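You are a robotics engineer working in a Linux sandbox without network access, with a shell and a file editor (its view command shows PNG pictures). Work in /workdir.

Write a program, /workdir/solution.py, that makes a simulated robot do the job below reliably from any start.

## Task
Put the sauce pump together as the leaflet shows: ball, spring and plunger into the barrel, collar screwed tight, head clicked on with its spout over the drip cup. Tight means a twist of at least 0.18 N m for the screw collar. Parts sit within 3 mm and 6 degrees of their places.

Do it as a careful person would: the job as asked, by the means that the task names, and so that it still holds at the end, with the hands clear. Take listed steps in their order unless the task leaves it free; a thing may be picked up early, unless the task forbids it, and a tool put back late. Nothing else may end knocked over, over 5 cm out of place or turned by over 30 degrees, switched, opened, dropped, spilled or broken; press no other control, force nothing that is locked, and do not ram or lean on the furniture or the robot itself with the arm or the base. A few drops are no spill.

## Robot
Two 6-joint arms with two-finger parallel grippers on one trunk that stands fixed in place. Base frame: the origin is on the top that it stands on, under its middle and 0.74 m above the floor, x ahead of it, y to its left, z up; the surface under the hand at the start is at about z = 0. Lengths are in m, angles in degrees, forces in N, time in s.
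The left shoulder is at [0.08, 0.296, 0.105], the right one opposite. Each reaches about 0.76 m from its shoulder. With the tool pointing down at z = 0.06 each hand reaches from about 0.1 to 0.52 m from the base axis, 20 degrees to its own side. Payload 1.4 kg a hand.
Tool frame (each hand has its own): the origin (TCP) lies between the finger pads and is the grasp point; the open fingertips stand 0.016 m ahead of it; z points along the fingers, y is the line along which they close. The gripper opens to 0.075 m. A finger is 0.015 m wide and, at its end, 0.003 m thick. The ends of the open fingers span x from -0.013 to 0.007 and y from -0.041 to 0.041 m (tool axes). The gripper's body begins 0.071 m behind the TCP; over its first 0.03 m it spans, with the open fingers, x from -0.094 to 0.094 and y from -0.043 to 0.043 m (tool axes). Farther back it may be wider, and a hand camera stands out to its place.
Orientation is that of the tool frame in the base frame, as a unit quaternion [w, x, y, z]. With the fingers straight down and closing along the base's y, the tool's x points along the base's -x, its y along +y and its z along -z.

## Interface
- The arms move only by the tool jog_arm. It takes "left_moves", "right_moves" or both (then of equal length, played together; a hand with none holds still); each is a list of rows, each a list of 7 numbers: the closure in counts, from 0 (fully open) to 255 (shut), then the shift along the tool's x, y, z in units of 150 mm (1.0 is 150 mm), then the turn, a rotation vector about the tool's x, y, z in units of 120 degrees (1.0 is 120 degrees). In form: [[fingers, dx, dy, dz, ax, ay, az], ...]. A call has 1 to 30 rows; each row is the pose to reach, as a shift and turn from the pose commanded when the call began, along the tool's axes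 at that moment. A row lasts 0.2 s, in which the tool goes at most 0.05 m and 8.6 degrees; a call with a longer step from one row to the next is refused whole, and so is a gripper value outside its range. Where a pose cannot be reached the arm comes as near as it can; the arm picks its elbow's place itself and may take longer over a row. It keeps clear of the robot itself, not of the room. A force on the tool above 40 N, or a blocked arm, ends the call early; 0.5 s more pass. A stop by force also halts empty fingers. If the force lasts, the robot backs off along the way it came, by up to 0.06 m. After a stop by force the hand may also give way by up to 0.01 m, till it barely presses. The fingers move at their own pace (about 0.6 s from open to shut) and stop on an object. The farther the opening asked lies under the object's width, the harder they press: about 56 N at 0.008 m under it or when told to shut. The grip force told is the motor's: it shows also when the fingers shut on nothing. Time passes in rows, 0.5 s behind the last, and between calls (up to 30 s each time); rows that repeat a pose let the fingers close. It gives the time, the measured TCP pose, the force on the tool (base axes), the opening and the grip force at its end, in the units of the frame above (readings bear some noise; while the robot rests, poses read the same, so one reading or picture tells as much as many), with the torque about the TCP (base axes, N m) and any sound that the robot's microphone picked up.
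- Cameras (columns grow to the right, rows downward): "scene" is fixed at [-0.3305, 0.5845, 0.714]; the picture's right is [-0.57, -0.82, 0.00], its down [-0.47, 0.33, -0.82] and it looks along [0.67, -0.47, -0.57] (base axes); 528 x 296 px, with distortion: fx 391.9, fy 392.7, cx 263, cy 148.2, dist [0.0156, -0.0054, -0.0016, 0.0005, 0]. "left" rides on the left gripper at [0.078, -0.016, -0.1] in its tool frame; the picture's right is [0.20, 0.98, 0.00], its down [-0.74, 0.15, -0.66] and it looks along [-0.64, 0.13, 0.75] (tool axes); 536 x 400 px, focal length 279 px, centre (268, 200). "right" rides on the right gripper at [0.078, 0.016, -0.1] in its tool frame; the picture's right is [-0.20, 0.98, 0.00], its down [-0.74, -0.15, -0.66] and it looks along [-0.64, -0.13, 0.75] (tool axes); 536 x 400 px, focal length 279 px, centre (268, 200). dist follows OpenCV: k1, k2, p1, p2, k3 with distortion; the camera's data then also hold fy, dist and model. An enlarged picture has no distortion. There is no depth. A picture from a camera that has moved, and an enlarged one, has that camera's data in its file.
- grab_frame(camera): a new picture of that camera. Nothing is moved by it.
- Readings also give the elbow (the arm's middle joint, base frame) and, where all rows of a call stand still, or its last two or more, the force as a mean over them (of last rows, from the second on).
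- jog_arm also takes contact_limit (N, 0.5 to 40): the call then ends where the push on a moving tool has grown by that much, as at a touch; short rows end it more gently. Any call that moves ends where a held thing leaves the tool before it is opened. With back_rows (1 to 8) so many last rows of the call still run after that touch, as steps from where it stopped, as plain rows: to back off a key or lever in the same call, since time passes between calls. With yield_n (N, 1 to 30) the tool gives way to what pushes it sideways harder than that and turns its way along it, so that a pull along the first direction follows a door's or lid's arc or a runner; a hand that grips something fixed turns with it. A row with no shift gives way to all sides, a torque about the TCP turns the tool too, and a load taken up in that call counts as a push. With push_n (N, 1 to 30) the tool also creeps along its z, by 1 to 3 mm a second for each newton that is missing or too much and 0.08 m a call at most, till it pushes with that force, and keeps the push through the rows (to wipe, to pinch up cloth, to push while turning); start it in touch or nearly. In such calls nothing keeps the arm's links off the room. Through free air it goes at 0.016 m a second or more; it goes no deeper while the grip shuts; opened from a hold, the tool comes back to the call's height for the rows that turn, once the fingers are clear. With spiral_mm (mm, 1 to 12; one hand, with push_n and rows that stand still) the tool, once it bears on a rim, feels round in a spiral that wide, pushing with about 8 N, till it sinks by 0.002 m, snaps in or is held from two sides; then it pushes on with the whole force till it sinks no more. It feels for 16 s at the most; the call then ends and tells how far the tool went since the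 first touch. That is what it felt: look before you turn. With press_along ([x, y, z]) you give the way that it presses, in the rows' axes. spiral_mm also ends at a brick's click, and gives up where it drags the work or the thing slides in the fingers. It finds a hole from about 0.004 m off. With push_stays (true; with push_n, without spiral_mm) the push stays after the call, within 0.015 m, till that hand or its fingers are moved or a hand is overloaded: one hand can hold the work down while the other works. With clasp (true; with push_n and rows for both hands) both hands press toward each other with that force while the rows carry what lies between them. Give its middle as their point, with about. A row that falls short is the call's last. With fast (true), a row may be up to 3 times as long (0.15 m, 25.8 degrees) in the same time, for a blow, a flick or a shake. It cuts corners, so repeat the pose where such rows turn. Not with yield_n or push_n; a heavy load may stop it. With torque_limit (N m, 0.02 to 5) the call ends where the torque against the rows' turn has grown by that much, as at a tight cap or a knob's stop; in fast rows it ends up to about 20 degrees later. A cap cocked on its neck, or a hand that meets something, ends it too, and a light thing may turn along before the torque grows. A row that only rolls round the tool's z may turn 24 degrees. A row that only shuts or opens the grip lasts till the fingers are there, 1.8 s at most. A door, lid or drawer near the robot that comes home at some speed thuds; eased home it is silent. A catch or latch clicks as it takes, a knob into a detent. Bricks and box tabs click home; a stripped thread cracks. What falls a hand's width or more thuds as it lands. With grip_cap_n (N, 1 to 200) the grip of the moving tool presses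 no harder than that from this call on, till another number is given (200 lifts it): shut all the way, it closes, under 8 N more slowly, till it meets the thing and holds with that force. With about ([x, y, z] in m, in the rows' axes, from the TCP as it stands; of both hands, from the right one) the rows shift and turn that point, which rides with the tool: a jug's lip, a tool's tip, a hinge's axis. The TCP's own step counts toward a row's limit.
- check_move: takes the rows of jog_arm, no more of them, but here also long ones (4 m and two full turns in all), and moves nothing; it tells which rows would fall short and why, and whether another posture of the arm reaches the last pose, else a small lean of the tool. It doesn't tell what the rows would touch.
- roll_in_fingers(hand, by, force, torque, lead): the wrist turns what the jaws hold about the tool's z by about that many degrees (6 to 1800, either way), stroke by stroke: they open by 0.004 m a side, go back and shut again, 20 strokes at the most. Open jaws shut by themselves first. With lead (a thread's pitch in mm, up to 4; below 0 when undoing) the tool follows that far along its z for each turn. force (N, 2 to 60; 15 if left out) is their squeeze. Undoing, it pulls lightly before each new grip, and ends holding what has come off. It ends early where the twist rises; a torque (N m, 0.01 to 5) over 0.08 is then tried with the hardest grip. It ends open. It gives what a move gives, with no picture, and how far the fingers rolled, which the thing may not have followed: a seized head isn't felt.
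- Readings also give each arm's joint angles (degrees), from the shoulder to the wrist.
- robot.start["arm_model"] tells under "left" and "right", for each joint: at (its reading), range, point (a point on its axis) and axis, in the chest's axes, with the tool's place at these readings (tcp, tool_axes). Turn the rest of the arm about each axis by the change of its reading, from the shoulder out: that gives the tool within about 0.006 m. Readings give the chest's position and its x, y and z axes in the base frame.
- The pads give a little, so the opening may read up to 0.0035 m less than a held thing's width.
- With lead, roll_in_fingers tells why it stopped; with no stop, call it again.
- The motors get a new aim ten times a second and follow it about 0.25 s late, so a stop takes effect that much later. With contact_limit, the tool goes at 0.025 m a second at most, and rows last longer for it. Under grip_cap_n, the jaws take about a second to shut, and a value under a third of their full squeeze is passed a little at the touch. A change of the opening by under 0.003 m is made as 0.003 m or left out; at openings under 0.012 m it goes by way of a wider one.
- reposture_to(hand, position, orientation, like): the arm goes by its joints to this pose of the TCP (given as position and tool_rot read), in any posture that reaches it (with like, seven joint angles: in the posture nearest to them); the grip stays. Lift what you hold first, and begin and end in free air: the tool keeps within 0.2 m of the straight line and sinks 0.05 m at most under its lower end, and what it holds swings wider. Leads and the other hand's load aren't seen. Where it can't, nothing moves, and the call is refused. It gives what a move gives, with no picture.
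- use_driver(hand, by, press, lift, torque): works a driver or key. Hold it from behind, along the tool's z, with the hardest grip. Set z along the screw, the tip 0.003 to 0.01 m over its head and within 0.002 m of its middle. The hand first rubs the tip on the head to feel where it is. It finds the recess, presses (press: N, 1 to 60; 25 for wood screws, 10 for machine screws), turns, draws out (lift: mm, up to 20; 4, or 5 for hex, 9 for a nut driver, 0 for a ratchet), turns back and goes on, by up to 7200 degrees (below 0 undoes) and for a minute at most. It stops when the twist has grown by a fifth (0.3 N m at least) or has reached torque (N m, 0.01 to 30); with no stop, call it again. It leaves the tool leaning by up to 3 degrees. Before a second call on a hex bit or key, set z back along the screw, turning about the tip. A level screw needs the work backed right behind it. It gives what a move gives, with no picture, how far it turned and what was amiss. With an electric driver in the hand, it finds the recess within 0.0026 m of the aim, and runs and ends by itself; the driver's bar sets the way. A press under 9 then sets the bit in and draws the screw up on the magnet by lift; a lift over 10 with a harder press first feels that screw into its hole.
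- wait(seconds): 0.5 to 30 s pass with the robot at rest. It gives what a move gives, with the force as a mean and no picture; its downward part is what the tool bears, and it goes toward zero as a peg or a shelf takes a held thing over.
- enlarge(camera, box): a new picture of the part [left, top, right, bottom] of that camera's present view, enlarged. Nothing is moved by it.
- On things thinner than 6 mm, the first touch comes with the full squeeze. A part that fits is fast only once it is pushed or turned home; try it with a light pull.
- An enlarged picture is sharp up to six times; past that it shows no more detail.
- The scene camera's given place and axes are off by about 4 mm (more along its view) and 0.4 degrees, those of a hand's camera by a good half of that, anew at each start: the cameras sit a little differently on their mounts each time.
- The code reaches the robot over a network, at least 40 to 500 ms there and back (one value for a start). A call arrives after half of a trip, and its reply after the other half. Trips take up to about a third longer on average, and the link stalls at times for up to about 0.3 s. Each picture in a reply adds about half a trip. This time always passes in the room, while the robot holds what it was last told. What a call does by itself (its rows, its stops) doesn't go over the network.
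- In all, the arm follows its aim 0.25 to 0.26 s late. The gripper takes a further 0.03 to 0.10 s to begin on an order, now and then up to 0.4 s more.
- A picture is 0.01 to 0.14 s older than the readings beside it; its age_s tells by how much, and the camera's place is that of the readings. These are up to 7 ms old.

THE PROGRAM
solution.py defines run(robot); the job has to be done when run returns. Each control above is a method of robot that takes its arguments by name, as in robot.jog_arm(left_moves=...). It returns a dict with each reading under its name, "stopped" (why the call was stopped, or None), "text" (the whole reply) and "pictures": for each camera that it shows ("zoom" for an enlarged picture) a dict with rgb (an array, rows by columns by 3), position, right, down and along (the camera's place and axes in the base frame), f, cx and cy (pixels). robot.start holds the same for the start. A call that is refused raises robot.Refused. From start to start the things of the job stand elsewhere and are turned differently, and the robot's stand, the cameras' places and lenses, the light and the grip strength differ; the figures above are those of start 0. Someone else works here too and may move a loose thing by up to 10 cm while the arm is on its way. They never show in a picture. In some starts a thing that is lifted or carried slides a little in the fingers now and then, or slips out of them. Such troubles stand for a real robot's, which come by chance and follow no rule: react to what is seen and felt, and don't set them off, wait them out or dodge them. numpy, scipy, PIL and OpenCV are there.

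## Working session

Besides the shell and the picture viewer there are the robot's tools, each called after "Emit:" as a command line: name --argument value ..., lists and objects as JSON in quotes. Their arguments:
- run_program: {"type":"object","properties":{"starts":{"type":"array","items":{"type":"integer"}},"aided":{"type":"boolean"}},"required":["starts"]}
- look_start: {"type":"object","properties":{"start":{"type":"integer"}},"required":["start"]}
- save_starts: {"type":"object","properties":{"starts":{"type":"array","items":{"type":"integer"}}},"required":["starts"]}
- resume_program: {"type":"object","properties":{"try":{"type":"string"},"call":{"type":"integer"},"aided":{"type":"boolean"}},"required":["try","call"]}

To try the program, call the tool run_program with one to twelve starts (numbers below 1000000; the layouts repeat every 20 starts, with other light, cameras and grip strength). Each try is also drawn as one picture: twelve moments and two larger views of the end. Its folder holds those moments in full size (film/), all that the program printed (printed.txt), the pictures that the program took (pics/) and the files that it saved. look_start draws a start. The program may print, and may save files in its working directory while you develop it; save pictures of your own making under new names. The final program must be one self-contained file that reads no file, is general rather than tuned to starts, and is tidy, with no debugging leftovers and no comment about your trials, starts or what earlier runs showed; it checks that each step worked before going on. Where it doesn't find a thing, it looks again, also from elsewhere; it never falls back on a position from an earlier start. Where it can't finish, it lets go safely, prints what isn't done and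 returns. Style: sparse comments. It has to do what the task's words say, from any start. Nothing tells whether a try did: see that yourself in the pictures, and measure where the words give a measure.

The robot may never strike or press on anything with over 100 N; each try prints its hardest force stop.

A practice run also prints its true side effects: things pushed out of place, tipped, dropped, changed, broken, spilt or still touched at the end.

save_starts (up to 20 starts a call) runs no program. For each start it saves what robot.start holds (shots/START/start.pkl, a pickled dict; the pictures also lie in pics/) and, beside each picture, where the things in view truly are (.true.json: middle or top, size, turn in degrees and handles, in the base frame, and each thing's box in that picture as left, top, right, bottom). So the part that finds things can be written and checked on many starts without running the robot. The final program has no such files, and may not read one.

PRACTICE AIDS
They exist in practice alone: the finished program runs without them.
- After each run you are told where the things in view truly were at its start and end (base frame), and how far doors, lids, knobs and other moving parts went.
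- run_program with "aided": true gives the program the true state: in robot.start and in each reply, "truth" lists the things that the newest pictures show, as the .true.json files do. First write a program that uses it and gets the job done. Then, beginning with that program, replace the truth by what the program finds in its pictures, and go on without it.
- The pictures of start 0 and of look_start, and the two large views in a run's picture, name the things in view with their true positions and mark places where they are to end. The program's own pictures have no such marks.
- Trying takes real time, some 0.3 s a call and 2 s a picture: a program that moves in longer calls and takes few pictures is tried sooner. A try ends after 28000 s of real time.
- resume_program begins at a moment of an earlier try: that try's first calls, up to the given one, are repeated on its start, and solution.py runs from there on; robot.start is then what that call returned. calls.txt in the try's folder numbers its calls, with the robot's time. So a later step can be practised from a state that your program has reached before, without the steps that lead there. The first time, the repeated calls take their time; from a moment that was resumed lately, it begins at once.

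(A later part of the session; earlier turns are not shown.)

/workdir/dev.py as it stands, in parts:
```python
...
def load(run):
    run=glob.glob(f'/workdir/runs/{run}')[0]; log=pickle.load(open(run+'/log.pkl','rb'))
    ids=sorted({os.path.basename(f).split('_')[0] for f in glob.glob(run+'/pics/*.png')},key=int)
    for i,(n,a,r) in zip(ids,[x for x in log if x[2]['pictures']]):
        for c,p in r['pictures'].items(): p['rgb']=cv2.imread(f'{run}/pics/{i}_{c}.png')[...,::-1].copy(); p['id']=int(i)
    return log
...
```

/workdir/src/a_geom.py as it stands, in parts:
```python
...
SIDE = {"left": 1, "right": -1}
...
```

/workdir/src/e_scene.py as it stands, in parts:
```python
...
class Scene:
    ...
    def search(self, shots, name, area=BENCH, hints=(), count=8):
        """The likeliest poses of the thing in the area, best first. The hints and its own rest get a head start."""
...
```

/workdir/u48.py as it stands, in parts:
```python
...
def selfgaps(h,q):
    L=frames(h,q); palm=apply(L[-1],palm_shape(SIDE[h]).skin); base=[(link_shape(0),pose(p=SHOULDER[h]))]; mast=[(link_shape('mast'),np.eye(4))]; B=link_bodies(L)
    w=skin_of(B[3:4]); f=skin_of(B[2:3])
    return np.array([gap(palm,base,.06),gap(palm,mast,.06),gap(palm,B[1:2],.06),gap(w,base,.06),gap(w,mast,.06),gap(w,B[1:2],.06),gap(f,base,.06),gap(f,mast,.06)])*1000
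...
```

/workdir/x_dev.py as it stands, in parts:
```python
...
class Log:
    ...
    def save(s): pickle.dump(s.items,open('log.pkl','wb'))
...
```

```bash
cd /workdir && cat src/h_bench.py src/d_model.py
```

```text
# ---------------------------------------------------------------- looking and getting about

# Bearing toward the middle, reach, height, twist and tilt of a hand.
PARKED = (-8, 0.19, 0.2, 0, 20)
SURVEY = [(-10, 0.25, 0.19, -40, 10), (10, 0.17, 0.18, -40, 10), (32, 0.17, 0.17, 0, 3), (60, 0.17, 0.18, -40, 10),
          (68, 0.17, 0.17, 0, 3), (55, 0.25, 0.23, -35, 32), (50, 0.31, 0.19, 15, 10), (25, 0.3, 0.19, 0, 10),
          (20, 0.24, 0.23, 40, 32)]


TALLEST = {"barrel": 0.125, "plunger": 0.125, "spring": 0.07, "jar": 0.125}
# Shares of a thing's edges that have to be found; less shows through the jar and the barrel.
SEEN, SURE = 0.5, 0.6
HIDDEN = {"ball": 0.42, "spring": 0.31}
HEAD_OVERTURNED = pose(ry(np.pi), (0, 0, 0.035))


def station(hand, bearing, reach, height, twist, tilt):
    bearing, twist = -SIDE[hand] * bearing * DEG, -SIDE[hand] * twist * DEG
    place = SHOULDER[hand] * [1, 1, 0] + rz(bearing) @ (reach, 0, height)
    return joints_for(hand, pose(pointing(bearing + twist, tilt * DEG), place))


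def joint_steps(corners, step=4 * DEG):
    return [q for a, b in zip(corners, corners[1:]) for q in np.linspace(a, b, int(abs(b - a).max() / step) + 2)[1:]]


class Bench:
    """Both arms among the things."""

    def __init__(self, robot):
        self.robot, self.scene = robot, Scene()
        self.arms = [Arm(robot, hand) for hand in SIDE]
        self.built, self.lost = ["jar"], {}

    def other(self, arm):
        return self.arms[1 - self.arms.index(arm)]

    def points(self, name, low=-1, high=1):
        """Points on a thing, between two heights of its own."""
        skin = shape_of(name).skin
        return apply(self.scene.poses[name], skin[(skin[:, 2] >= low) & (skin[:, 2] <= high)])

    def landmarks(self):
        pump = [] if "jar" in self.lost else self.built
        return [name for name in (*BOARDS, *pump) if name in self.scene.poses and name not in HIDDEN]

    def shoot(self, arm, *regions):
        """Takes a picture, and an enlargement of each set of points."""
        gc.collect()  # Old shots are large, and they and their images refer to each other.
        shot = Shot(arm, self.other(arm), self.robot.grab_frame(camera=arm.hand)["pictures"][arm.hand])
        wide = shot.images[0]
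        for points in regions:
            pixels = wide.project(points[wide.contains(points)])
            if len(pixels):
                size = wide.size * np.clip(((np.ptp(pixels, axis=0) + 24) / wide.size).max(), 1 / 6, 1)
                corner = np.clip((pixels.min(0) + pixels.max(0) - size) / 2, 0, wide.size - size)
                if size[0] < 0.7 * wide.size[0]:
                    reply = self.robot.enlarge(camera=arm.hand, box=[int(v) for v in (*corner, *(corner + size))])
                    shot.images.append(Image(shot, reply["pictures"]["zoom"]))
        self.scene.register(shot, self.landmarks())
        return shot

    def room(self, arm, close=(), without=(), alone=False):
        without = (*without, arm.held)
        near = [(shape_of(name), T) for name, T in self.scene.poses.items() if name in close and name not in without]
        floor = 0 if close else max((TALLEST.get(name, 0.04) for name in self.lost), default=0)
        berth = [(shape_of("berth of the spout"), self.scene.poses["head"])] if "head" in self.built else []
        other = [] if alone else self.other(arm).bodies() + self.other(arm).load()
        return Room(arm, self.scene.bodies(*close, *without) + berth, near, other, floor)

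    def travel(self, arm, q, close=()):
        if q is None:
            raise Setback(f"the {arm.hand} arm cannot reach")
        arm.refresh()
        load = arm.held and (shape_of(arm.held), arm.grip)
        if abs(q - arm.q).max() > 1.5 * DEG:
            room = self.room(arm, close)
            path = joint_steps(route(room, arm.q, q, arm.width, load, self.scene.rng), (3 if load else 4.5) * DEG)
            rows = [3 if room.clearance(q, arm.width, load) < 0.014 else 1 for q in path]
            arm.follow([q for a, b, n in zip([arm.q] + path, path, rows) for q in np.linspace(a, b, n + 1)[1:]])

    def back_off(self, arm, name, T):
        """Slides from the part's place toward T, as far as the arm reaches and has room."""
        arm.refresh()
        room = self.room(arm, (*BOARDS, *self.built), (name,), alone=True)
        least = np.minimum(room.margins(arm.q, arm.width) - 2 * MM, 4 * MM)
        path = list(itertools.takewhile(lambda q: joint_room(q) > 0 and all(room.margins(q, arm.width) > least),
                                        map(arm.joints, line(arm.tool(), T, 0.008))))
        if path:
            arm.follow(path)

    def park(self, arm):
        self.travel(arm, station(arm.hand, *PARKED))
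        if not arm.held and arm.opening < WIDEST:
            arm.fingers(WIDEST)

    def survey(self):
        """Pictures of the whole bench, from high above the things."""
        shots = []
        for arm in self.arms:
            arm.follow(joint_steps([arm.q, joints_for(arm.hand, pose(pointing(0, 13 * DEG), (*arm.reading[:2, 3], 0.19)))]))
        for arm in self.arms:
            for place in SURVEY:
                arm.follow(joint_steps([arm.q, station(arm.hand, *place)]))
                shots.append(self.shoot(arm))
            arm.follow(joint_steps([arm.q, station(arm.hand, *PARKED)]))
        return shots

    def viewpoint(self, arm, points, subjects, dip, unlike=(), sweep=()):
        """Joint angles from which the camera sees the points well and not along the given directions, or None.

        The sweep holds the bodies of the other arm on its coming way.
        """
        middle = (points.min(0) + points.max(0)) / 2
        bearing, room = heading(middle - SHOULDER[arm.hand]), self.room(arm)
        room.other_arm += sweep
        points = points[::1 + len(points) // 60]
        screens = self.scene.bodies(*subjects) + self.other(arm).bodies()
        usual = itertools.product(range(-45, 46, 15), range(10, 80, 13), (0.17, 0.2, 0.24, 0.28, 0.33, 0.4), (-24, -12, 5), [0])
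        unusual = self.scene.rng.uniform((-80, 10, 0.15, -25, -30), (80, 88, 0.42, 20, 30), (4000, 5))
        for views in (usual, unusual):
            options = []
            for turn, down, distance, nod, glance in np.array(list(views)) * (DEG, DEG, 1, DEG, DEG):
                view = rz(bearing + turn) @ ry(down)[:, 0]
                R = pointing(bearing + turn + glance - SIDE[arm.hand] * 8 * DEG, 49 * DEG - down - nod)
                tool = pose(R, middle - distance * view - R @ arm.mount[:3, 3])
                q = arm.joints(tool)
                if joint_room(q) > 4 * DEG:
                    camera = tool @ arm.mount
                    local = apply(inv(camera), points)
                    unseen = (abs(local[:, :2]) > local[:, 2:] * (0.9, 0.66)).any(1)
                    unseen |= hidden(camera[:3, 3], points, screens + arm.bodies(q)[:5], 3 * MM)
                    alike = max(((view @ direction) ** 2 for direction in unlike), default=0)
                    options.append((distance / 0.1 + abs(down - dip) + 0.3 * abs(turn) + 3 * unseen.mean() + 1.5 * alike, q))
            for _, q in sorted(options, key=lambda option: option[0]):
                if room.clearance(q, arm.width) > 0.018:
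                    return q

    def look(self, points, subjects=(), dip=50 * DEG):
        """Shots of the points from two sides."""
        middle, shots, views = points.mean(0), [], []
        free = sorted((arm for arm in self.arms if not arm.held), key=lambda arm: norm(SHOULDER[arm.hand] - middle))
        for arm in (free[0], free[-1], free[0]):
            if len(shots) < 2 and (arm is free[0] or norm(SHOULDER[arm.hand] - middle) < 0.48):
                self.park(self.other(arm))
                q = self.viewpoint(arm, points, subjects, dip, views)
                if q is not None:
                    self.travel(arm, q)
                    shots.append(self.shoot(arm, points))
                    views.append(unit(middle - shots[-1].camera[:3, 3]))
        if shots:
            self.scene.adjust(shots, {}, (2, 1.5, 1), self.landmarks())
        return shots

    def lose(self, name):
        self.lost[name] = self.scene.poses.pop(name, self.lost.get(name))

    def refute(self, name):
        """Loses the thing, and makes its believed place count for less."""
        self.scene.refuted[name].append(apply(self.scene.poses[name], shape_of(name).middle))
        self.lose(name)

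    def confirm(self, name, T, shots):
        """Looks closely at a likely place of a lost thing; tells whether it is there."""
        scene, doubt, middle = self.scene, LOOSE if name in PARTS else FLAT, apply(T, shape_of(name).middle)
        close = self.look(apply(T, shape_of(name).skin))
        if close:
            T, fits = scene.search(close, name, middle[:2] + [[-0.035], [0.035]], [T], 6)[0], []
            guesses = {"spring": [(T, 90)], "head": [(T, 90), (T, 10), (T @ HEAD_OVERTURNED, 10)]}
            for scene.poses[name], spin in guesses.get(name, [(T, 0.01)]):
                fits.append((scene.refit(close, name, Doubt(spread(2, 1.2, 3, 2.5), spin)), scene.poses[name]))
            _, scene.poses[name] = max(fits, key=lambda fit: fit[0])
            scene.adjust(close, {name: doubt}, (1.5, 1, 0.7, 0.5))
            if scene.share(name) > SURE and scene.support[name][1] > 40:
                del self.lost[name]
                return True
            del scene.poses[name]
        scene.refuted[name].append(middle)
        shots += close
        return False

    def locate(self, name, shots, area, hints=(), tries=3):
        """Finds a lost thing in the shots; tells whether it did."""
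        tried = []
        for T in self.scene.search(shots, name, area, hints, 12):
            middle = apply(T, shape_of(name).middle)
            if len(tried) < tries and all(norm(middle - other) > 0.025 for other in tried):
                if self.confirm(name, T, shots):
                    return True
                tried.append(middle)
        return False

    def find(self, name, hints=()):
        """Looks for a lost thing, first round the place where it was and then all over the bench."""
        shots = []
        for area in (area_round(self.lost[name], 0.14), BENCH, BENCH):
            counts = np.ceil((area[1] - area[0]) / 0.29).astype(int)
            for cell in itertools.product(*map(range, counts)):
                spot = area[0] + (area[1] - area[0]) * (np.add(cell, 0.5) + self.scene.rng.uniform(-0.15, 0.15, 2)) / counts
                shots += self.look(np.vstack([circle(0.12, 0.02, at=spot), circle(0.06, 0.02, at=spot)]), dip=62 * DEG)
            if shots and self.locate(name, shots, area, hints):
                return
        raise Setback(f"the {name} is nowhere to be seen")

    def take_stock(self):
        """Surveys the bench, calibrates the arms and finds the parts."""
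        scene, shots = self.scene, self.survey()
        scene.calibrate(shots)
        areas = {name: np.clip(BENCH, (0, -0.03), 1) if name in ("lid", "barrel", "plunger") else np.clip(BENCH, -1, (1, 0.15))
                 for name in PARTS}
        for name in ("lid", "plunger", "collar", "head", "ring", "cup"):
            scene.poses[name] = scene.search(shots, name, areas[name], count=5)[0]
        scene.adjust(shots, {name: LOOSE if name in PARTS else FLAT for name in scene.poses if name != "leaflet"},
                     (2, 1.5, 1, 1), learn=True)
        scene.adjust(shots, {"leaflet": FLAT}, (4, 3, 2))
        for name in PARTS:
            if name not in scene.poses or scene.share(name) < SEEN:
                self.lost[name] = scene.poses.pop(name, pose(p=(*areas[name].mean(0), 0)))
        for name in sorted(self.lost, key=lambda name: -TALLEST.get(name, 0)):
            for shot in shots:
                shot.images[0].ignore(scene.bodies(*["leaflet"] * (name == "barrel")))
            self.locate(name, shots, areas[name], tries=5)


# ---------------------------------------------------------------- where the arms truly are

class ArmModel:
    """Turns an arm's readings into true poses.

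    The errors are a step of the camera, offsets and sag of the joints, and a step of the whole arm
    about the place where the tool starts.
    """
    DOUBT = np.r_[spread(1.2, 1.2, 0.3, 0.3), np.array([0.6, 0.8, 0.8, 3, 2.5, 2.5]) * DEG,
                  0.001, 0.002, 0.007, 0.012, spread(3, 3, 0.6, 0.3)]

    def __init__(self, hand, start):
        self.hand = hand
        self.errors, self.knowledge = np.zeros(len(self.DOUBT)), np.diag(self.DOUBT ** -2)
        self.expected = self.errors.copy()
        self.grey = np.full(3, np.log(180), np.float32)
        self.read(start)
        self.first_q, self.first_place = self.q, forward(hand, self.q)[:3, 3]
        picture = start["pictures"][hand]
        axes = Rotation.from_matrix(np.c_[picture["right"], picture["down"], picture["along"]])
        self.stated_mount = inv(self.reading) @ pose(axes.as_matrix(), picture["position"])
        self.mount = self.stated_mount.copy()
        self.refresh()

    def read(self, reply):
        w, x, y, z = reply[self.hand + "_tool_rot"]
        self.reading = pose(Rotation.from_quat([x, y, z, w]).as_matrix(), reply[self.hand + "_position"])
        self.q = joints_for(self.hand, self.reading)
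        self.width = reply[self.hand + "_gripper_width"]
        self.force = np.array(reply[self.hand + "_wrist_force"])
        self.torque = np.array(reply[self.hand + "_torque"])

    def footing(self, errors):
        first = forward(self.hand, self.first_q + errors[6:12])[:3, 3]
        return twisted(pose(p=self.first_place), errors[16:]) @ pose(p=-first)

    def true_camera(self, reading, q, errors=None):
        errors = self.errors if errors is None else errors
        links = frames(self.hand, q)
        bent = q + errors[6:12] - np.r_[0, errors[12:16], 0] * gravity_torques(links)
        tool = self.footing(errors) @ forward(self.hand, bent) @ inv(links[-1]) @ reading @ inv(self.stated_mount)
        return tool @ self.mount @ twisted(np.eye(4), errors[:6])

    def sensitivity(self, reading, q):
        base = self.true_camera(reading, q)
        nudges = self.errors + 1e-5 * np.eye(len(self.errors))
        return np.array([between(base, self.true_camera(reading, q, errors)) for errors in nudges]).T / 1e-5

    def tool(self):
        return self.true_camera(self.reading @ self.stated_mount, self.q) @ inv(self.mount)

    def bodies(self, q=None):
        """The hand and the links, as they stand or at other joint angles."""
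        links = self.frames(self.q if q is None else q)
        return hand_bodies(self.hand, self.tool() if q is None else links[-1], self.width) + link_bodies(links)

    def refresh(self):
        """Updates the quick model that planning uses."""
        sag = np.r_[0, self.errors[12:16], 0] * gravity_torques(frames(self.hand, self.q))
        self.offsets, self.foot = self.errors[6:12] - sag, self.footing(self.errors)
        self.unfoot = inv(self.foot)
        self.tip = inv(self.foot @ forward(self.hand, self.q + self.offsets)) @ self.tool()
        self.untip = inv(self.tip)

    def frames(self, q):
        links = self.foot @ np.array(frames(self.hand, q + self.offsets))
        links[-1] = links[-1] @ self.tip
        return links

    def joints(self, T):
        q = joints_for(self.hand, self.unfoot @ T @ self.untip)
        return None if q is None else q - self.offsets

    def fit_mount(self, shots):
        """Finds the camera's place on the hand from the outlines of the fingers."""
        for reach in np.array([4, 4, 3, 2, 1.5, 1, 0.7, 0.5]) * MM:
            rows = []
            for shot in shots:
                tool = shot.tool()
                for finger, T in hand_bodies(self.hand, tool, shot.width)[:2]:
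                    edges = finger.edges[:70]
                    edges = edges[shot.images[0].contains(apply(T, edges[:, :3]))]
                    _, normal, way, clarity, _ = shot.images[0].find_edges(edges, T, reach)
                    rows.append(np.c_[-normal @ tool[:3, :3], way, clarity])
            rows = np.vstack(rows)
            J, way, step = rows[:, :3], rows[:, 3], np.zeros(3)
            for _ in range(5):
                weight = rows[:, 4] / (1 + ((way - J @ step) / (reach / 3)) ** 2)
                step = np.linalg.solve((J.T * weight) @ J + np.eye(3), (J.T * weight) @ way)
            self.mount[:3, 3] += step

    def fit_grey(self, shots):
        """Takes the commonest colour on the bench as the table's grey."""
        colours = []
        for shot in shots:
            image, eye = shot.images[0], shot.camera[:3, 3]
            rays = image.rays(4)
            hits = eye - rays * eye[2] / np.minimum(rays[..., 2:], -1e-3)
            on_bench = (abs(hits[..., 0] - 0.3) < 0.25) & (abs(hits[..., 1]) < 0.55)
            colours.append(image.log[2::4, 2::4][on_bench & (image.open_view()[2::4, 2::4] > 0)])
        colours = np.vstack(colours)
        grey = np.median(colours[colours[:, 0] - colours[:, 2] < np.median(colours[:, 0] - colours[:, 2])], 0)
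        for _ in range(6):
            off = colours - grey
            grey = np.median(colours[(abs(off[:, 0] - off[:, 2]) < 0.07) & (abs(off[:, 1]) < 0.35)], 0)
        self.grey = grey.astype(np.float32)
```

```bash
cd /workdir && cat src/i_job.py
```

```text
# ---------------------------------------------------------------- handling the parts

class Place:
    """Where a part goes: into a mouth of its host, by some depth.

    The other heights count from the seat: where the part enters, where it can no longer fall beside,
    and where the hand stops. The run-up begins above the entry. A part that goes over the stem
    has the height of its hole.
    """

    def __init__(self, host, mouth, depth, entry, caught, stop, play=0.6, hole=0, run_up=22):
        self.host, self.mouth = host, np.array(mouth) * MM
        self.depth, self.entry, self.caught, self.stop, self.play, self.hole, self.run_up = (
            np.array([depth, entry, caught, stop, play, hole, run_up]) * MM)


PLACES = {
    "lid": Place("jar", (0, 0, 108), 8, entry=8, caught=3.5, stop=-7),
    "barrel": Place("lid", (0, 0, 34), 105, entry=105, caught=80, stop=-3, play=1),
    "ball": Place("barrel", (0, 0, 119), 113, entry=117, caught=125, stop=117, play=1.5),
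    "spring": Place("barrel", (0, 0, 119), 107, entry=107, caught=92, stop=74, play=1),
    "plunger": Place("barrel", (0, 0, 119), 47, entry=47, caught=22, stop=-2, play=1),
    "collar": Place("barrel", (0, 0, 119), 29, entry=95, caught=13.5, stop=3, hole=33),
    "ring": Place("collar", (0, 0, 36), 0, entry=59, caught=40, stop=6, hole=3),
    "head": Place("plunger", (0, 0, 113), 13.5, entry=13.5, caught=11.7, stop=0, hole=3),
    "cup": Place("jar", (0, -101.3, 11.7), 6.3, entry=6.5, caught=3, stop=-7, run_up=13),
}
SETTLED = Doubt(spread(0.8, 0.3, 0.15, 0.5))
CREEPING = np.array([0.3, 0.3, 0, 0.1, 0.1, 0.1])


def toppled(name, T):
    return name == "head" and lean(T) > 50 * DEG


def retreat(name, tool):
    """Where the hand goes after letting go. Over the cup, the spout is in the way."""
    return drawn(tool @ shift(0, 0, -0.025), -0.005 if name == "cup" else 0.018)


class Hands(Bench):
    """Takes parts and puts them in their places."""

    def seat(self, name):
        """The pose in which the part belongs."""
        place = PLACES[name]
        mouth = apply(self.scene.poses[place.host], place.mouth)
        return pose(rz(heading(self.scene.poses["jar"][:3, 0])), mouth - place.depth * UP)

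    def offset(self, name):
        """How far the part is beside and above its seat, and how far it is tilted and turned."""
        T, seat = self.scene.poses[name], self.seat(name)
        T = max((T @ flip for flip in HANDLING[name].flips), key=lambda T: T[2, 2])
        if name == "ball":
            T = pose(p=apply(T, shape_of(name).middle) - shape_of(name).middle)
        step = between(turned_like(seat, T, HANDLING[name].period), T)
        return norm(step[:2]), step[2], norm(step[3:5]), abs(step[5])

    def plan(self, arms, name, start, goal, lift, travel):
        """The best move of one of the arms, or None."""
        handling, moves = BY_THE_SPOUT if toppled(name, start) else HANDLING[name], []
        for arm in arms:
            arm.refresh()
            room = self.room(arm, (*BOARDS, *self.built), (name,), alone=True)
            moves.append(plan_move(room, shape_of(name), handling, start, goal, lift, travel))
        return min(filter(None, moves), key=lambda move: move.cost, default=None)

    def stages(self, name, near, attitudes=None):
        """Resting poses for the part on free spots of the bench, the nearest first."""
        shape, relief = shape_of(name), self.scene.relief(name)
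        lying = {"barrel": 88, "plunger": 93, "spring": 90}
        attitudes = attitudes or (leaning(lying[name], 45) if name in lying else turns(45, 360 if name == "head" else 45))
        places = np.array(list(itertools.product(np.arange(0.18, 0.45, 0.035), np.arange(-0.4, 0.41, 0.035))))
        others = self.scene.bodies(name, *BOARDS)
        for place, R in itertools.product(places[np.argsort(norm(places - near[:2, 3], axis=1))], attitudes):
            T = self.scene.resting(name, R, place[None], relief)[0]
            if np.ptp(relief(apply(T, shape.skin * 1.2))) == 0 and gap(apply(T, shape.skin), others, 0.04) >= 0.035:
                yield T

    def grasp(self, name, move):
        arm, scene, handling = move.arm, self.scene, move.handling
        near, standoff = (name, *BOARDS, *self.built), min(STANDOFF, move.lift)
        scene.poses[name] = move.start
        self.park(self.other(arm))
        if arm.width > move.opening + 3 * MM:
            if self.room(arm).clearance(arm.q, move.opening) < 4 * MM:
                self.park(arm)
            arm.fingers(move.opening)
        self.travel(arm, arm.joints(drawn(move.start @ move.take, standoff)), near)
        if arm.width < move.opening - 3 * MM:
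            arm.fingers(move.opening)
        shot, fixed = self.shoot(arm, self.points(name)), [other for other in self.landmarks() if other != name]
        scene.adjust([shot], {}, (2, 1.5, 1), fixed)
        doubt = Doubt(spread(2.5, 0.7, 2, 3), 30 if name == "spring" else 0.01)
        scene.refit([shot], name, doubt)
        scene.adjust([shot], {name: doubt}, (1, 0.7, 0.5), fixed)
        if scene.share(name) < SURE:
            self.refute(name)
            raise Setback(f"the {name} is not where it was")
        tool = turned_like(scene.poses[name], move.start, handling.period) @ move.take
        q = arm.joints(tool)
        if joint_room(q) < 0 or self.room(arm, near).clearance(q, move.opening) < 0:
            raise Setback(f"the {name} needs another grasp")
        try:
            for share in (0.85, 0.5):
                arm.slide(drawn(tool, share * standoff))
            for share in (0.34, 0.2, 0.09, 0):
                if norm(arm.step(drawn(tool, share * standoff), handling.pad)) > 8 * MM:
                    raise Setback(f"the fingers do not get round the {name}")
            arm.held, arm.handling = name, handling
            arm.fingers(0, handling.squeeze)
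            self.feel(arm)
        except Setback:
            arm.held, arm.opening = None, move.opening
            arm.relax()
            self.back_off(arm, name, drawn(arm.tool(), standoff))
            self.lose(name)
            raise
        arm.grip = inv(arm.tool()) @ scene.poses[name]
        arm.grip[1, 3] -= apply(arm.grip, apply(move.take, handling.pad))[1]

    def feel(self, arm):
        if not arm.holding():
            raise Setback(f"the fingers do not hold the {arm.held}")

    def let_go(self, arm):
        name, handling = arm.held, arm.handling
        self.scene.poses[name] = arm.tool() @ arm.grip
        arm.relax()
        arm.fingers(max(arm.width, handling.width) + min(handling.spare))
        arm.held = None
        self.back_off(arm, name, retreat(name, arm.tool()))

    def set_down(self, arm, *stages):
        """Lays the held part down at the first stage that the hand can reach."""
        name, handling = arm.held, arm.handling
        near = (*BOARDS, *self.built)
        room = self.room(arm, near)
        as_held = [R @ arm.load()[0][1][:3, :3] for R in turns(45)]
        for stage in itertools.chain(stages, self.stages(name, arm.tool()), self.stages(name, arm.tool(), as_held)):
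            for above, R in itertools.product((0, 6 * MM), turns(360 // handling.copies)):
                tool = raised(stage, above) @ pose(R) @ inv(arm.grip)
                if rate(room, [(raised(tool, height), handling.width + 0.01) for height in (0, STANDOFF)]):
                    self.travel(arm, arm.joints(raised(tool, STANDOFF)), near)
                    arm.slide(raised(tool, 15 * MM))
                    for height in np.array([10, 6, 3, 0, -3]) * MM:
                        arm.step(raised(tool, height), handling.pad, CREEPING)
                    return self.let_go(arm)
        raise Setback(f"there is no place to lay the {name} down")

    def fit_pump(self, shots, reaches, **others):
        pump = {name: FLAT if name == "jar" else SETTLED for name in self.built if name not in HIDDEN}
        if "plunger" in pump:
            pump["plunger"] = Doubt(spread(0.5, 1, 2, 0.1), pivot=(0, 0, 0.015))
        self.scene.adjust(shots, {**pump, **others}, reaches, BOARDS)
        self.verify_pump(0.45)

    def verify_pump(self, share):
        good, seen = sum(self.scene.support[name] for name in self.built if name not in HIDDEN)
        if good < share * seen:
            self.lose("jar")
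            raise Setback("the pump is not where it was")

    def sight(self, arm, name, slips):
        """Measures the held part against the pump with both cameras; slips tell how far it may have slid, in mm."""
        scene = self.scene
        self.feel(arm)
        scene.poses[name] = arm.tool() @ arm.grip
        upper = [self.points(name, low=0.06)] if name in ("barrel", "plunger") else []
        shots = [self.shoot(arm, self.joint_region(name), *upper), self.shoot(self.other(arm), self.joint_region(name))]
        self.fit_pump(shots, (2, 1.5, 1))
        tool, fits = arm.tool(), []
        for slip in slips:
            scene.poses[name] = tool @ arm.grip
            slip *= 0.45 if name == "ball" else 1
            doubt = Doubt(np.r_[np.array([slip, 0.3 + slip / 5, slip]) * MM, np.array([0.4, 2, 0.4]) * slip * DEG],
                          20 * slip if name == "spring" else 0.01, tool[:3, :3], apply(inv(arm.grip), HANDLING[name].pad))
            fits.append((scene.refit(shots, name, doubt), scene.poses[name], doubt))
            if fits[-1][0] > 0.7:
                break
        _, scene.poses[name], doubt = max(fits, key=lambda fit: fit[0])
        self.fit_pump(shots, (1, 0.7, 0.5), **{name: doubt})
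        if scene.share(name) < SEEN:
            raise Setback(f"the {name} has shifted in the fingers")
        arm.grip = inv(arm.tool()) @ scene.poses[name]

    def joint_region(self, name, depth=0.025):
        """Points round the part's lower end and what lies beneath it."""
        low = self.points(name, high=0.03)
        return np.vstack([low, low - min(depth, low[:, 2].min()) * UP])

    def bring(self, name, move):
        """Carries the part over its place and has the other hand's camera watch."""
        arm, watcher, place = move.arm, self.other(move.arm), PLACES[name]
        move.attitude = self.upright(name, move)
        self.travel(arm, arm.joints(self.tool_at(name, move, place.entry + place.run_up)), (*BOARDS, *self.built))
        way = [self.tool_at(name, move, height) for height in np.linspace(place.entry, place.stop, 3)]
        sweep = [body for q in map(arm.joints, way + [retreat(name, way[-1])]) if q is not None for body in arm.bodies(q)]
        self.scene.poses[name] = arm.tool() @ arm.grip
        own_view = unit(self.scene.poses[name][:3, 3] - (arm.tool() @ arm.mount)[:3, 3])
        q = self.viewpoint(watcher, self.joint_region(name, 0.07), (name, *self.built), 22 * DEG, [own_view], sweep)
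        if q is not None:
            self.travel(watcher, q)
        self.sight(arm, name, (3, 7, 12))
        if name == "lid":
            # A bare jar that has slid along itself still shows many of its edges.
            self.verify_pump(0.63)

    def upright(self, name, move):
        """The tool's orientation in which the part stands as it should."""
        grip = move.arm.grip
        return (turned_like(self.seat(name), move.goal @ move.put @ grip, HANDLING[name].period) @ inv(grip))[:3, :3]

    def lead(self, name, move, height):
        """The point of the held part that has to keep to the way in, and where it belongs at that height."""
        place, seat = PLACES[name], self.seat(name)[:3, 3]
        along = place.hole or max(0, place.entry - height)
        if place.hole:
            stem = self.scene.poses["plunger"]
            top = apply(stem, (0, 0, 0.105))
            share = np.clip((seat[2] + height + along - top[2] + 0.045) / 0.03, 0, 1) if name == "collar" else 1
            level = min(seat[2] + height + along, top[2])
            seat[:2] += share * (top + stem[:3, 2] * (level - top[2]) - seat)[:2]
        return apply(move.arm.grip, (0, 0, along)), seat + (height + along) * UP

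    def tool_at(self, name, move, height):
        point, goal = self.lead(name, move, height)
        return pose(move.attitude, goal - move.attitude @ point)

    def step(self, name, move, height, gains=STEERING):
        return move.arm.step(self.tool_at(name, move, height), self.lead(name, move, height)[0], gains)

    def line_up(self, name, move, level):
        """Brings the part just above that height. The joints only steer finely while they keep moving one way."""
        arm, place = move.arm, PLACES[name]
        for _ in range(3):
            move.attitude = self.upright(name, move)
            for share in (1, 0.68):
                arm.slide(self.tool_at(name, move, level + share * place.run_up), 0.005)
            for share in (0.55, 0.43, 0.32):
                self.step(name, move, level + share * place.run_up)
            self.sight(arm, name, (1.2, 5))
            if norm(between(pose(move.attitude), pose(self.upright(name, move)))) < 1.5 * DEG:
                for share in (0.23, 0.14, 0.07, 0.02):
                    if norm(self.step(name, move, level + share * place.run_up)[:2]) < place.play and share < 0.2:
                        return

    def lower(self, name, move, level):
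        """Goes straight down from that height until something is in the way; returns the height reached."""
        height, reached, stop = level + 1 * MM, level + 5 * MM, PLACES[name].stop
        while True:
            height = max(stop, height - (2.5 * MM if height > level - 8 * MM else 5 * MM))
            before, reached = reached, height - self.step(name, move, height, CREEPING)[2]
            if height == stop or reached - height > (8 if before - reached < 1.5 * MM else 13) * MM:
                return reached

    def wiggle(self, name, move, level):
        """Feels round for the way in with a light push."""
        arm, T = move.arm, self.tool_at(name, move, level - 4 * MM)
        offsets = np.vstack([circle(3 * MM, 0, 6), circle(5.5 * MM, 0, 9), np.zeros((2, 3))])
        path = [arm.joints(shift(*offset) @ T) for offset in offsets]
        if min(map(joint_room, path)) > 0:
            arm.send([q + arm.trim for q in path])

    def insert(self, name, move):
        level, caught = PLACES[name].entry, PLACES[name].caught
        for _ in range(3):
            self.line_up(name, move, level)
            level = self.lower(name, move, level)
            if level >= caught:
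                self.wiggle(name, move, level)
                level = self.lower(name, move, level - 3 * MM)
            if level < caught:
                return
            move.arm.relax()
        raise Setback(f"the {name} does not go in")
```

```bash
cd /workdir && cat src/j_run.py; cat x7.py; cat build.py; cat x2.py
```

```text
# ---------------------------------------------------------------- the job

PITCH = 3.2 * MM
TIGHT = 0.4
LIFT = 0.045
ATTEMPTS = 7


class Job(Hands):
    def __init__(self, robot):
        super().__init__(robot)
        self.tight, self.luckless = False, None

    def choose(self, name):
        """A move that takes the part to its place, or else to a stage from where it can be; and that stage."""
        place, start = PLACES[name], self.scene.poses[name]
        stop = max(place.stop, 0)
        goal, travel = raised(self.seat(name), stop), place.entry + place.run_up - stop
        beside, above, _, _ = self.offset(name)
        lift = max(place.entry + place.run_up - above, place.run_up) if beside < 0.02 else LIFT
        takers = [arm for arm in self.arms
                  if any(self.plan([arm], name, start, start @ flip, lift, 0) for flip in HANDLING[name].flips)]
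        if takers and toppled(name, start):
            for stage in self.righting_stages(start):
                move = self.plan(takers, name, start, stage, lift, STANDOFF)
                if move:
                    return move, stage
        elif takers:
            for arms in ([self.other(self.luckless)], [self.luckless]) if self.luckless else [self.arms]:
                move = self.plan(arms, name, start, goal, lift, travel)
                if move:
                    return move, None
                for stage in itertools.islice(self.stages(name, start), 0, 600, 7):
                    if self.plan(arms, name, stage, goal, LIFT, travel):
                        move = self.plan(takers, name, start, stage, lift, STANDOFF)
                        if move:
                            return move, stage
        self.refute(name)
        raise Setback(f"no grasp serves for the {name}")

    def righting_stages(self, start):
        """Stages from which the toppled head falls a quarter turn nearer to upright, and then roomier ones as it lies."""
        for tilt in (0, 22) if lean(start) < 130 * DEG else (108,):
            attitudes = [R @ ry(side * tilt * DEG) for R in turns(30) for side in (1, -1)]
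            yield from itertools.islice(self.stages("head", start, attitudes), 0, 170, 5)
        as_it_lies = [R @ start[:3, :3] for R in turns(45)]
        yield from itertools.islice(self.stages("head", shift(0.33, 0.7 * start[1, 3], 0), as_it_lies), 0, 200, 3)

    def carry(self, name):
        move, stage = self.choose(name)
        self.grasp(name, move)
        arm = move.arm
        arm.slide(raised(arm.tool(), move.lift), 0.004)
        self.feel(arm)
        if stage is not None:
            return self.set_down(arm, stage)
        self.bring(name, move)
        self.insert(name, move)
        if name == "head":
            self.press(move)
        self.let_go(arm)
        self.check(name, 0.01 if name == "collar" else 0)

    def check(self, name, height=0, afresh=False):
        """Looks whether the part is at that height over its seat; it counts as lost if it is not seen there."""
        scene = self.scene
        released = scene.poses[name]
        scene.poses[name] = expected = turned_like(raised(self.seat(name), height), released)
        if name == "head":
            scene.poses[name] = expected = self.seat(name)
        points = self.points(name, low={"barrel": 0.1, "plunger": 0.06}.get(name, -1))
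        doubt = Doubt(spread(1.2, 2.5, 2, 3), {"spring": 90, "head": 15}.get(name, 0.01))
        for dip in (15, 28, 40) if name in HIDDEN else (25, 40) if afresh else (0, 25):
            shots = self.look(points, [name], dip * DEG) if dip else [self.shoot(arm, points) for arm in self.arms]
            scene.poses[name] = expected
            self.fit_pump(shots, (2, 1.5, 1))
            scene.refit(shots, name, doubt)
            self.fit_pump(shots, (1, 0.7, 0.5), **{name: doubt})
            if scene.share(name) > HIDDEN.get(name, SURE):
                return
        scene.poses[name] = released
        self.lose(name)

    def press(self, move):
        """Pushes the held head straight down until it clicks."""
        arm = move.arm
        q, point = arm.joints(self.tool_at("head", move, 0)), apply(arm.grip, (0, 0, 0.01))
        for force in (4, 8, 12, 16, 20, 24, 28, 32, 35):
            arm.send([arm.pressing(q, force, point)] * 2)
            if any(sound in str(arm.reply.get("heard")) for sound in ("snap", "click")):
                break
        arm.send([arm.pressing(q, share * force, point) for share in (0.8, 0.6, 0.4, 0.2, 0, 0)])

    def settle_head(self):
        """Turns the head on the stem until its spout is over the cup's seat, and presses it home."""
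        move = self.plan(self.arms, "head", self.scene.poses["head"], self.seat("head"), STANDOFF, 0)
        if not move:
            raise Setback("no grasp serves to turn the head")
        self.grasp("head", move)
        arm, T = move.arm, self.scene.poses["head"]
        move.attitude = self.upright("head", move)
        arm.follow([arm.joints(P @ inv(arm.grip)) for P in line(T, self.seat("head"), angle=3 * DEG)])
        self.press(move)
        self.let_go(arm)
        self.check("head")

    def plan_strokes(self):
        """The arm, the tilt and the azimuths that give the longest strokes on the collar."""
        handling, options = HANDLING["collar"], []
        ends = [shift(*T[:3, 3]) for T in (self.scene.poses["collar"], self.seat("collar"))]
        for arm, tilt in itertools.product(self.arms, np.array([32, 26, 38, 20]) * DEG):
            arm.refresh()
            room = self.room(arm, (*self.built, "collar"), alone=True)

            def serves(azimuth):
                grasp = handling.grasp(azimuth, tilt)
                return rate(room, [(T @ grasp, width) for T in ends for width in (handling.width, WIDEST)])

            bearing = heading(ends[0][:3, 3] - SHOULDER[arm.hand])
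            back, ahead = (list(itertools.takewhile(serves, bearing + way * np.arange(0, 56, 5) * DEG)) for way in (1, -1))
            options.append((arm, tilt, back[::-1] + ahead[1:]))
        best = max(options, key=lambda option: len(option[2]))
        if len(best[2]) < 7:
            raise Setback("there is no room to turn the collar")
        return best

    def screw(self):
        """Turns the collar down stroke by stroke. The light grip slips long before anything could strip."""
        arm, tilt, azimuths = self.plan_strokes()
        handling, seat, height = HANDLING["collar"], self.seat("collar")[:3, 3], self.offset("collar")[1]
        opening, drop = WIDEST - 2 * MM, PITCH * (azimuths[0] - azimuths[1]) / (2 * np.pi)

        def tool(azimuth):
            return shift(*seat + max(height, 0) * UP) @ handling.grasp(azimuth, tilt)

        def swing_to(start, end):
            arm.follow([arm.joints(tool(a)) for a in np.linspace(start, end, 2 + int(abs(end - start) / (7 * DEG)))])

        middle = at = azimuths[len(azimuths) // 2]
        self.park(self.other(arm))
        self.travel(arm, arm.joints(tool(at) @ shift(0, 0, -0.04)), (*self.built, "collar"))
        arm.fingers(opening)
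        arm.handling, self.tight, snug = handling, False, False
        try:
            arm.slide(tool(at))
            while not self.tight and height > -2 * PITCH:
                swing_to(at, azimuths[0])
                arm.step(tool(azimuths[1]), handling.pad)
                arm.fingers(0, 15)
                if not arm.holding():
                    raise Setback("the fingers do not hold the collar")
                # Near the seat the twist is read at every step, for the fingers roll off a collar that stays behind.
                for part in np.array_split(azimuths[2:], len(azimuths) - 2 if snug or height < 2 * MM else 3):
                    arm.send([arm.pressing(arm.joints(tool(a)), 4, handling.pad) for a in part])
                    at, height = part[-1], height - drop * len(part)
                    self.tight = arm.torque[2] > TIGHT
                    if self.tight or arm.width < handling.width - 3.5 * MM or not snug and arm.torque[2] > TIGHT / 2:
                        snug = True
                        break
                arm.relax()
                arm.fingers(opening)
            swing_to(at, middle)
        finally:
            arm.opening = opening
            arm.relax()
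            self.back_off(arm, "collar", arm.tool() @ shift(0, 0, -0.04))
            self.check("collar", max(height, 0))

    def on_pump(self, name):
        """Whether the part has been caught by its place, if not yet made fast."""
        if name not in self.scene.poses:
            return False
        beside, above, tilt, _ = self.offset(name)
        return beside < 5 * MM and above < PLACES[name].caught and tilt < 9 * DEG

    def seated(self, name):
        if name not in self.scene.poses:
            return False
        beside, above, tilt, turn = self.offset(name)
        slack = 2.5 if name in HIDDEN else 1
        return max(beside / (5 * MM), abs(above) / (2.5 * MM), tilt / (4.5 * DEG), turn / (3.5 * DEG)) < slack

    def find_pump(self):
        if "jar" in self.lost:
            before = self.lost["jar"]
            self.find("jar", [before])
            for part in set(self.built[1:]) & set(self.scene.poses):
                self.scene.poses[part] = self.scene.poses["jar"] @ inv(before) @ self.scene.poses[part]

    def advance(self, name):
        """Does the next thing that the part needs."""
        self.find_pump()
        if name in self.lost:
            self.find(name, [self.seat(name), self.lost[name]])
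        elif self.done(name):
            self.check(name, afresh=True)
        elif name == "collar" and self.on_pump(name):
            self.screw()
        elif name == "head" and self.on_pump(name):
            self.settle_head()
        else:
            self.carry(name)

    def recover(self):
        """Frees the hands after a setback. What may be caught by the pump is left there, the rest is laid down."""
        for arm in self.arms:
            name = arm.held
            if name:
                arm.relax()
                self.scene.poses[name] = arm.tool() @ arm.grip
                if "jar" in self.lost:
                    caught = False
                elif arm.holding():
                    caught = name not in HIDDEN and self.on_pump(name)
                else:
                    caught = self.offset(name)[0] < 0.04
                if caught or arm.width < 4 * MM:
                    self.let_go(arm)
                else:
                    self.luckless = arm
                    self.lose(name)
                    self.back_off(arm, name, raised(arm.tool(), 0.03))
                    self.find_pump()
                    self.set_down(arm)
                self.lose(name)
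                self.park(arm)

    def done(self, name):
        hands_free = not any(arm.held for arm in self.arms)
        return hands_free and "jar" not in self.lost and self.seated(name) and (self.tight or name != "collar")

    def install(self, name, action):
        """Begins with the action, and goes on until the part is in its place."""
        setbacks, self.luckless = 0, None
        for _ in range(2 * ATTEMPTS):
            try:
                self.recover()
                action(name)
                if self.done(name):
                    return self.built.append(name)
            except (Setback, self.robot.Refused) as trouble:
                print(f"Setback: {trouble}")
                setbacks += 1
                if setbacks == ATTEMPTS:
                    break
            action = self.advance
        raise Setback(f"the {name} could not be put in its place")

    def assemble(self):
        for name in PARTS:
            self.install(name, self.advance)
        # These two move at a touch, so they get a last look.
        for name in ("head", "cup"):
            self.built.remove(name)
            self.install(name, partial(self.check, afresh=True))

    def withdraw(self):
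        """Lets go of everything and takes the hands clear."""
        for action in [self.recover] + [partial(self.park, arm) for arm in self.arms]:
            try:
                action()
            except (Setback, self.robot.Refused) as trouble:
                print(f"Setback: {trouble}")


def run(robot):
    job = Job(robot)
    try:
        job.take_stock()
        job.assemble()
    except (Setback, robot.Refused) as trouble:
        print(f"Giving up: {trouble}")
    job.withdraw()
    missing = [name for name in PARTS if name not in job.built]
    print("Not done: " + ", ".join(missing) if missing else "The pump is together.")
def run(robot):
    import pickle,time
    rng=np.random.default_rng(int(robot.start['left_position'][0]*1e5)); out=[]; t0=time.time()
    while len(out)<1500 and time.time()-t0<600:
        h=('left','right')[len(out)%2]; s=SIDE[h]
        w,x,y,z=robot.start[h+'_tool_rot']; last=pose(Rotation.from_quat([x,y,z,w]).as_matrix(),robot.start[h+'_position'])
        p=rng.uniform((0.06,-0.12,0.01),(0.36,0.55,0.33))*[1,s,1]; b=heading(p-SHOULDER[h])
        T=pose(pointing(b+rng.uniform(-80,80)*DEG,rng.uniform(-10,98)*DEG)@ry(0)@rz(rng.normal()*20*DEG),p); q=joints_for(h,T)
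        if joint_room(q)<2*DEG: continue
        L=frames(h,q); B=link_bodies(L); hand=hand_bodies(h,T,0.075); pts=skin_of(hand+B[3:4])
        if pts[:,2].min()<0.003: continue
        trunk=[(link_shape(0),pose(p=SHOULDER[h])),(link_shape('mast'),np.eye(4))]
        g=min(gap(pts,trunk+B[1:2],0.07),gap(skin_of(B[2:3]),trunk,0.07))
        if not -0.005<g<0.062: continue
        step=between(np.eye(4),inv(last)@T)
        try: r=robot.check_move(**{h+'_moves':[[0,*(step/np.repeat([.15,120*DEG],3)).tolist()]]})['text']
        except robot.Refused as e: r='REFUSED '+str(e)
        out.append((h,q,r))
        if len(out)%100==0: pickle.dump(out,open('map.pkl','wb'))
    pickle.dump(out,open('map.pkl','wb')); print(len(out),time.time()-t0)
import glob,sys,base64,zlib
def source(upto='z'):
    return ''.join(open(f).read() for f in sorted(glob.glob('/workdir/src/*.py')) if f.split('/')[-1][0]<=upto)
if __name__=='__main__':
    s=source().rstrip()+'\n'
    for extra in sys.argv[1:]:
        if extra.endswith('.pkl'): s+='\nSTATE=%r\n'%base64.b64encode(zlib.compress(open(extra,'rb').read())); print(extra)
        else: s+='\n\n'+open(extra).read()
    open('/workdir/solution.py','w').write(s); print(len(s.splitlines()),'lines')
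UPTO=None
def brief(n):
    t=LOG.truth.get(n); return f"{n}{t['centre']}y{t['yaw']}t{t['tilt']}" if t else ''
def wrap_(cls,fn,after=None):
    old=getattr(cls,fn)
    def new(self,*a,**k):
        tag=fn+' '+(a[0] if a and isinstance(a[0],str) else '')
        say('>',tag)
        try: r=old(self,*a,**k)
        except Setback as e: say('!!',tag,e); raise
        if after: say('<',tag,after(self,r,*a))
        return r
    setattr(cls,fn,new)
def off_(j,n): return (np.array(j.offset(n))*[1000,1000,1/DEG,1/DEG] if n in j.scene.poses and 'jar' in j.scene.poses else 'lost',brief(n))
wrap_(Job,'check',lambda j,r,n,*a:off_(j,n)); wrap_(Job,'lower',lambda j,r,n,*a:('%.1f'%(r*1000),brief(n))); wrap_(Job,'find'); wrap_(Job,'confirm',lambda j,r,n,T,*a:(r,apply(j.scene.poses.get(n,T),shape_of(n).middle)*1000,brief(n)))
wrap_(Job,'set_down'); wrap_(Job,'wiggle'); wrap_(Job,'screw',lambda j,r:j.tight); wrap_(Job,'settle_head'); wrap_(Job,'carry'); wrap_(Job,'line_up')
wrap_(Job,'grasp',lambda j,r,n,m:(m.arm.hand,'cost %.1f tilt %.0f'%(m.cost,np.degrees(np.arccos(-m.take[2,2])))))
_install=Job.install
def install_(job,name,action):
    if name in job.built: return
    _install(job,name,action); checkpoint(job,name)
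Job.install=install_
def run(robot):
    job=make_job(robot)
    try:
        if not job.scene.poses: job.take_stock(); checkpoint(job,'survey')
        job.assemble()
    except Setback as e: print('GIVING UP',e); say('!! giving up',e)
    except Exception: print(traceback.format_exc()[-200:]); say(traceback.format_exc())
    try: job.withdraw(); print('built',len(job.built)-1,'cpu %.0f'%time.process_time(),'MB',__import__('resource').getrusage(0).ru_maxrss//1024)
    except Exception: print('CRASH'); say(traceback.format_exc())
    finally: LOG.save()
```

```bash
cd /workdir && python3 build.py x_dev.py x2.py && cat > u49.py <<'E'
from dev import *
from u48 import selfgaps
import collections,re
D=[]
for i in range(3): D+=pickle.load(open(f'runs/030_start{i}/map.pkl','rb'))
c=collections.Counter(re.sub(r'[-\d.]+','#',t)[:230] for h,q,t in D)
for t,n in c.most_common(12): print(n,t)
E
python3 u49.py; cat dev.py | head -50
```

```text
2309 lines
4174 every row is in reach
93 left hand would fall short: row # (row #: the arm would meet the robot's body; short by # m and # degrees; no clear posture reaches the last pose from here; it does with the tool turned by [#, #, #] degrees about the base axes)
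90 right hand would fall short: row # (row #: the arm would meet the robot's body; short by # m and # degrees; no clear posture reaches the last pose from here; it does with the tool turned by [#, #, #] degrees about the base axes)
47 right hand would fall short: row # (row #: the arm would meet the robot's body; short by # m and # degrees; another posture of the arm reaches the last pose)
44 left hand would fall short: row # (row #: the arm would meet the robot's body; short by # m and # degrees; another posture of the arm reaches the last pose)
18 right hand would fall short: row # (row #: the arm would meet the robot's body; short by # m and # degrees; no clear posture reaches the last pose from here)
11 left hand would fall short: row # (row #: joint # at its end (# is at the shoulder); short by # m and # degrees; another posture of the arm reaches the last pose)
11 left hand would fall short: row # (row #: the arm would meet the robot's body; short by # m and # degrees; no clear posture reaches the last pose from here)
8 right hand would fall short: row # (row #: joint # at its end (# is at the shoulder); short by # m and # degrees; another posture of the arm reaches the last pose)
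3 left hand would fall short: row # (row #: the arm can't take that pose from this posture; short by # m and # degrees; another posture of the arm reaches the last pose)
1 right hand would fall short: row # (row #: the arm can't take that pose from this posture; short by # m and # degrees; another posture of the arm reaches the last pose)
import os; os.environ['OPENBLAS_NUM_THREADS']='1'
import build,pickle,glob,time,sys
exec(compile(build.source(),'sol','exec'))
np.set_printoptions(precision=2,suppress=True,linewidth=170)
NAMES={'sauce pump jar':'jar','square pump lid':'lid','pump barrel':'barrel','valve ball':'ball','pump spring':'spring','pump plunger':'plunger','portion ring':'ring','drip cup':'cup','screw collar':'collar','spout head':'head','left pump board':'left board','right pump board':'right board','sauce pump leaflet':'leaflet'}
def load(run):
    run=glob.glob(f'/workdir/runs/{run}')[0]; log=pickle.load(open(run+'/log.pkl','rb'))
    ids=sorted({os.path.basename(f).split('_')[0] for f in glob.glob(run+'/pics/*.png')},key=int)
    for i,(n,a,r) in zip(ids,[x for x in log if x[2]['pictures']]):
        for c,p in r['pictures'].items(): p['rgb']=cv2.imread(f'{run}/pics/{i}_{c}.png')[...,::-1].copy(); p['id']=int(i)
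    return log
def truths(log):
    t={}
    for n,a,r in log:
        for x in r.get('truth',[]):
            if x['name'] in NAMES: t[NAMES[x['name']]]=x
    return t
def survey_shots(k):
    log=load(f'00[67]_start{k}'); arms={h:ArmModel(h,log[0][2]) for h in SIDE}; shots={h:[] for h in SIDE}
    for i,(n,a,r) in enumerate(log):
        if 'left_position' in r:
            for A in arms.values(): A.read(r)
        for h in SIDE:
            if h in r['pictures']: shots[h].append(Shot(arms[h],arms['left' if h=='right' else 'right'],r['pictures'][h]))
    return arms,shots,truths(log)
def offby(scene,name,t):
    T=scene.poses[name]; c=apply(T,shape_of(name).middle)
    return (c-t[name]['centre'])*1000, np.degrees(lean(T))-t[name]['tilt']
def draw(image,scene,names=None,scale=1,poses=None):
    im=cv2.resize(np.clip(np.exp(image.log)-25,0,255).astype(np.uint8)[...,::-1],None,fx=scale,fy=scale,interpolation=cv2.INTER_CUBIC); poses=poses or scene.poses
    for n in names or poses:
        e=image.visible_edges(shape_of(n),poses[n],[(shape_of(k),T) for k,T in poses.items()])
        for u in (image.project(outline(e,poses[n],image.shot.camera[:3,3])[0])+.5)*scale-.5: cv2.circle(im,(int(u[0]*8),int(u[1]*8)),6,(0,255,0),-1,cv2.LINE_AA,3)
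    return im[::-1,::-1].copy()
def show(ims,cols=4,scale=1):
    ims=list(ims)
    while len(ims)%cols: ims.append(np.zeros_like(ims[0]))
    cv2.imwrite('/workdir/v/a.png',cv2.resize(np.vstack([np.hstack(ims[i:i+cols]) for i in range(0,len(ims),cols)]),None,fx=scale,fy=scale,interpolation=cv2.INTER_AREA))
def run_shots(run):
    log=load(run); arms={h:ArmModel(h,log[0][2]) for h in SIDE}; shots=[]; last={}
    for i,(n,a,r) in enumerate(log):
        if 'left_position' in r:
            for A in arms.values(): A.read(r)
        for c,p in r['pictures'].items():
            h=a.get('camera',c)
            if h not in SIDE: continue
            if c=='zoom' and h in last and norm(last[h].reading[:3,3]-p['position'])<3e-4: last[h].images.append(Image(last[h],p)); last[h].images[-1].id=p['id']
            elif c!='zoom': last[h]=Shot(arms[h],arms['left' if h=='right' else 'right'],p); last[h].images[0].id=p['id']; shots.append(last[h])
    return arms,shots,log
def plot(series,size=(900,150),lines=True,label=''):
```

```bash
cd /workdir && cat > u49.py <<'E'
from dev import *
from u48 import selfgaps
import collections,re
D=[]
for i in range(3): D+=pickle.load(open(f'runs/030_start{i}/map.pkl','rb'))
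rows=[]
for h,q,t in D:
    k=0 if 'every' in t else 1 if 'no clear' in t else 2 if "robot's body" in t else 3
    m=re.search(r'short by ([\d.]+) m and ([\d.]+)',t)
    rows.append((SIDE[h],k,*q,*selfgaps(h,q),float(m[1]) if m else 0))
R=np.array(rows); np.save('v/map.npy',R)
names='palm-base palm-mast palm-upper wrist-base wrist-mast wrist-upper fore-base fore-mast'.split()
for k in (0,1,2):
    X=R[R[:,1]==k]; print('class',k,len(X))
    print(np.percentile(X[:,8:16],[0,1,10,50,90,100],axis=0).round())
    print(np.percentile(np.degrees(X[:,2:8]*np.c_[X[:,0],np.ones((len(X),3)),X[:,0],X[:,0]]),[0,1,10,50,90,100],axis=0).round())
E
python3 u49.py
```

```text
class 0 4174
[[-5. -5. -4. -0. -5. 12. 10. -4.]
 [ 2.  3.  7. 21. 12. 32. 26. 20.]
 [21. 32. 29. 60. 55. 60. 60. 60.]
 [60. 60. 60. 60. 60. 60. 60. 60.]
 [60. 60. 60. 60. 60. 60. 60. 60.]
 [60. 60. 60. 60. 60. 60. 60. 60.]]
[[-142.  -86.  -48.  -82.  -86. -116.]
 [-111.  -77.  -24.  -62.  -76. -102.]
 [ -90.  -57.    8.   -8.  -44.  -61.]
 [ -42.  -26.   41.   54.    1.   -3.]
 [  60.    4.   70.   79.   48.   55.]
 [ 139.   44.   83.   86.   86.  115.]]
class 1 212
[[-5. -5. -5. -2. -2. 11. 27.  6.]
 [-5. -4. -4.  3.  9. 15. 29. 21.]
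 [-3. 15.  7. 21. 47. 38. 58. 54.]
 [15. 60. 32. 60. 60. 60. 60. 60.]
 [60. 60. 60. 60. 60. 60. 60. 60.]
 [60. 60. 60. 60. 60. 60. 60. 60.]]
[[-115.  -82.   13.  -57.  -81. -103.]
 [-107.  -82.   17.  -39.  -74.  -92.]
 [ -92.  -63.   38.   10.  -48.  -53.]
 [ -44.  -35.   58.   47.    0.    6.]
 [  85.   -2.   75.   72.   38.   61.]
 [ 129.   19.   82.   86.   65.  115.]]
class 2 91
[[-4. -2. -5. 11.  7. 22. 28.  1.]
 [-2.  1. -5. 12. 32. 24. 37. 24.]
 [ 2. 60.  9. 30. 60. 45. 60. 60.]
 [19. 60. 29. 60. 60. 60. 60. 60.]
 [46. 60. 60. 60. 60. 60. 60. 60.]
 [60. 60. 60. 60. 60. 60. 60. 60.]]
[[-140.  -84.  -16.   -7.  -85. -112.]
 [-134.  -83.    9.   -5.  -84. -102.]
 [ -94.  -76.   42.   13.  -60.  -46.]
 [  64.  -41.   57.   44.  -10.   18.]
 [ 112.  -17.   74.   78.   38.   69.]
 [ 144.   35.   82.   86.   78.  113.]]
```

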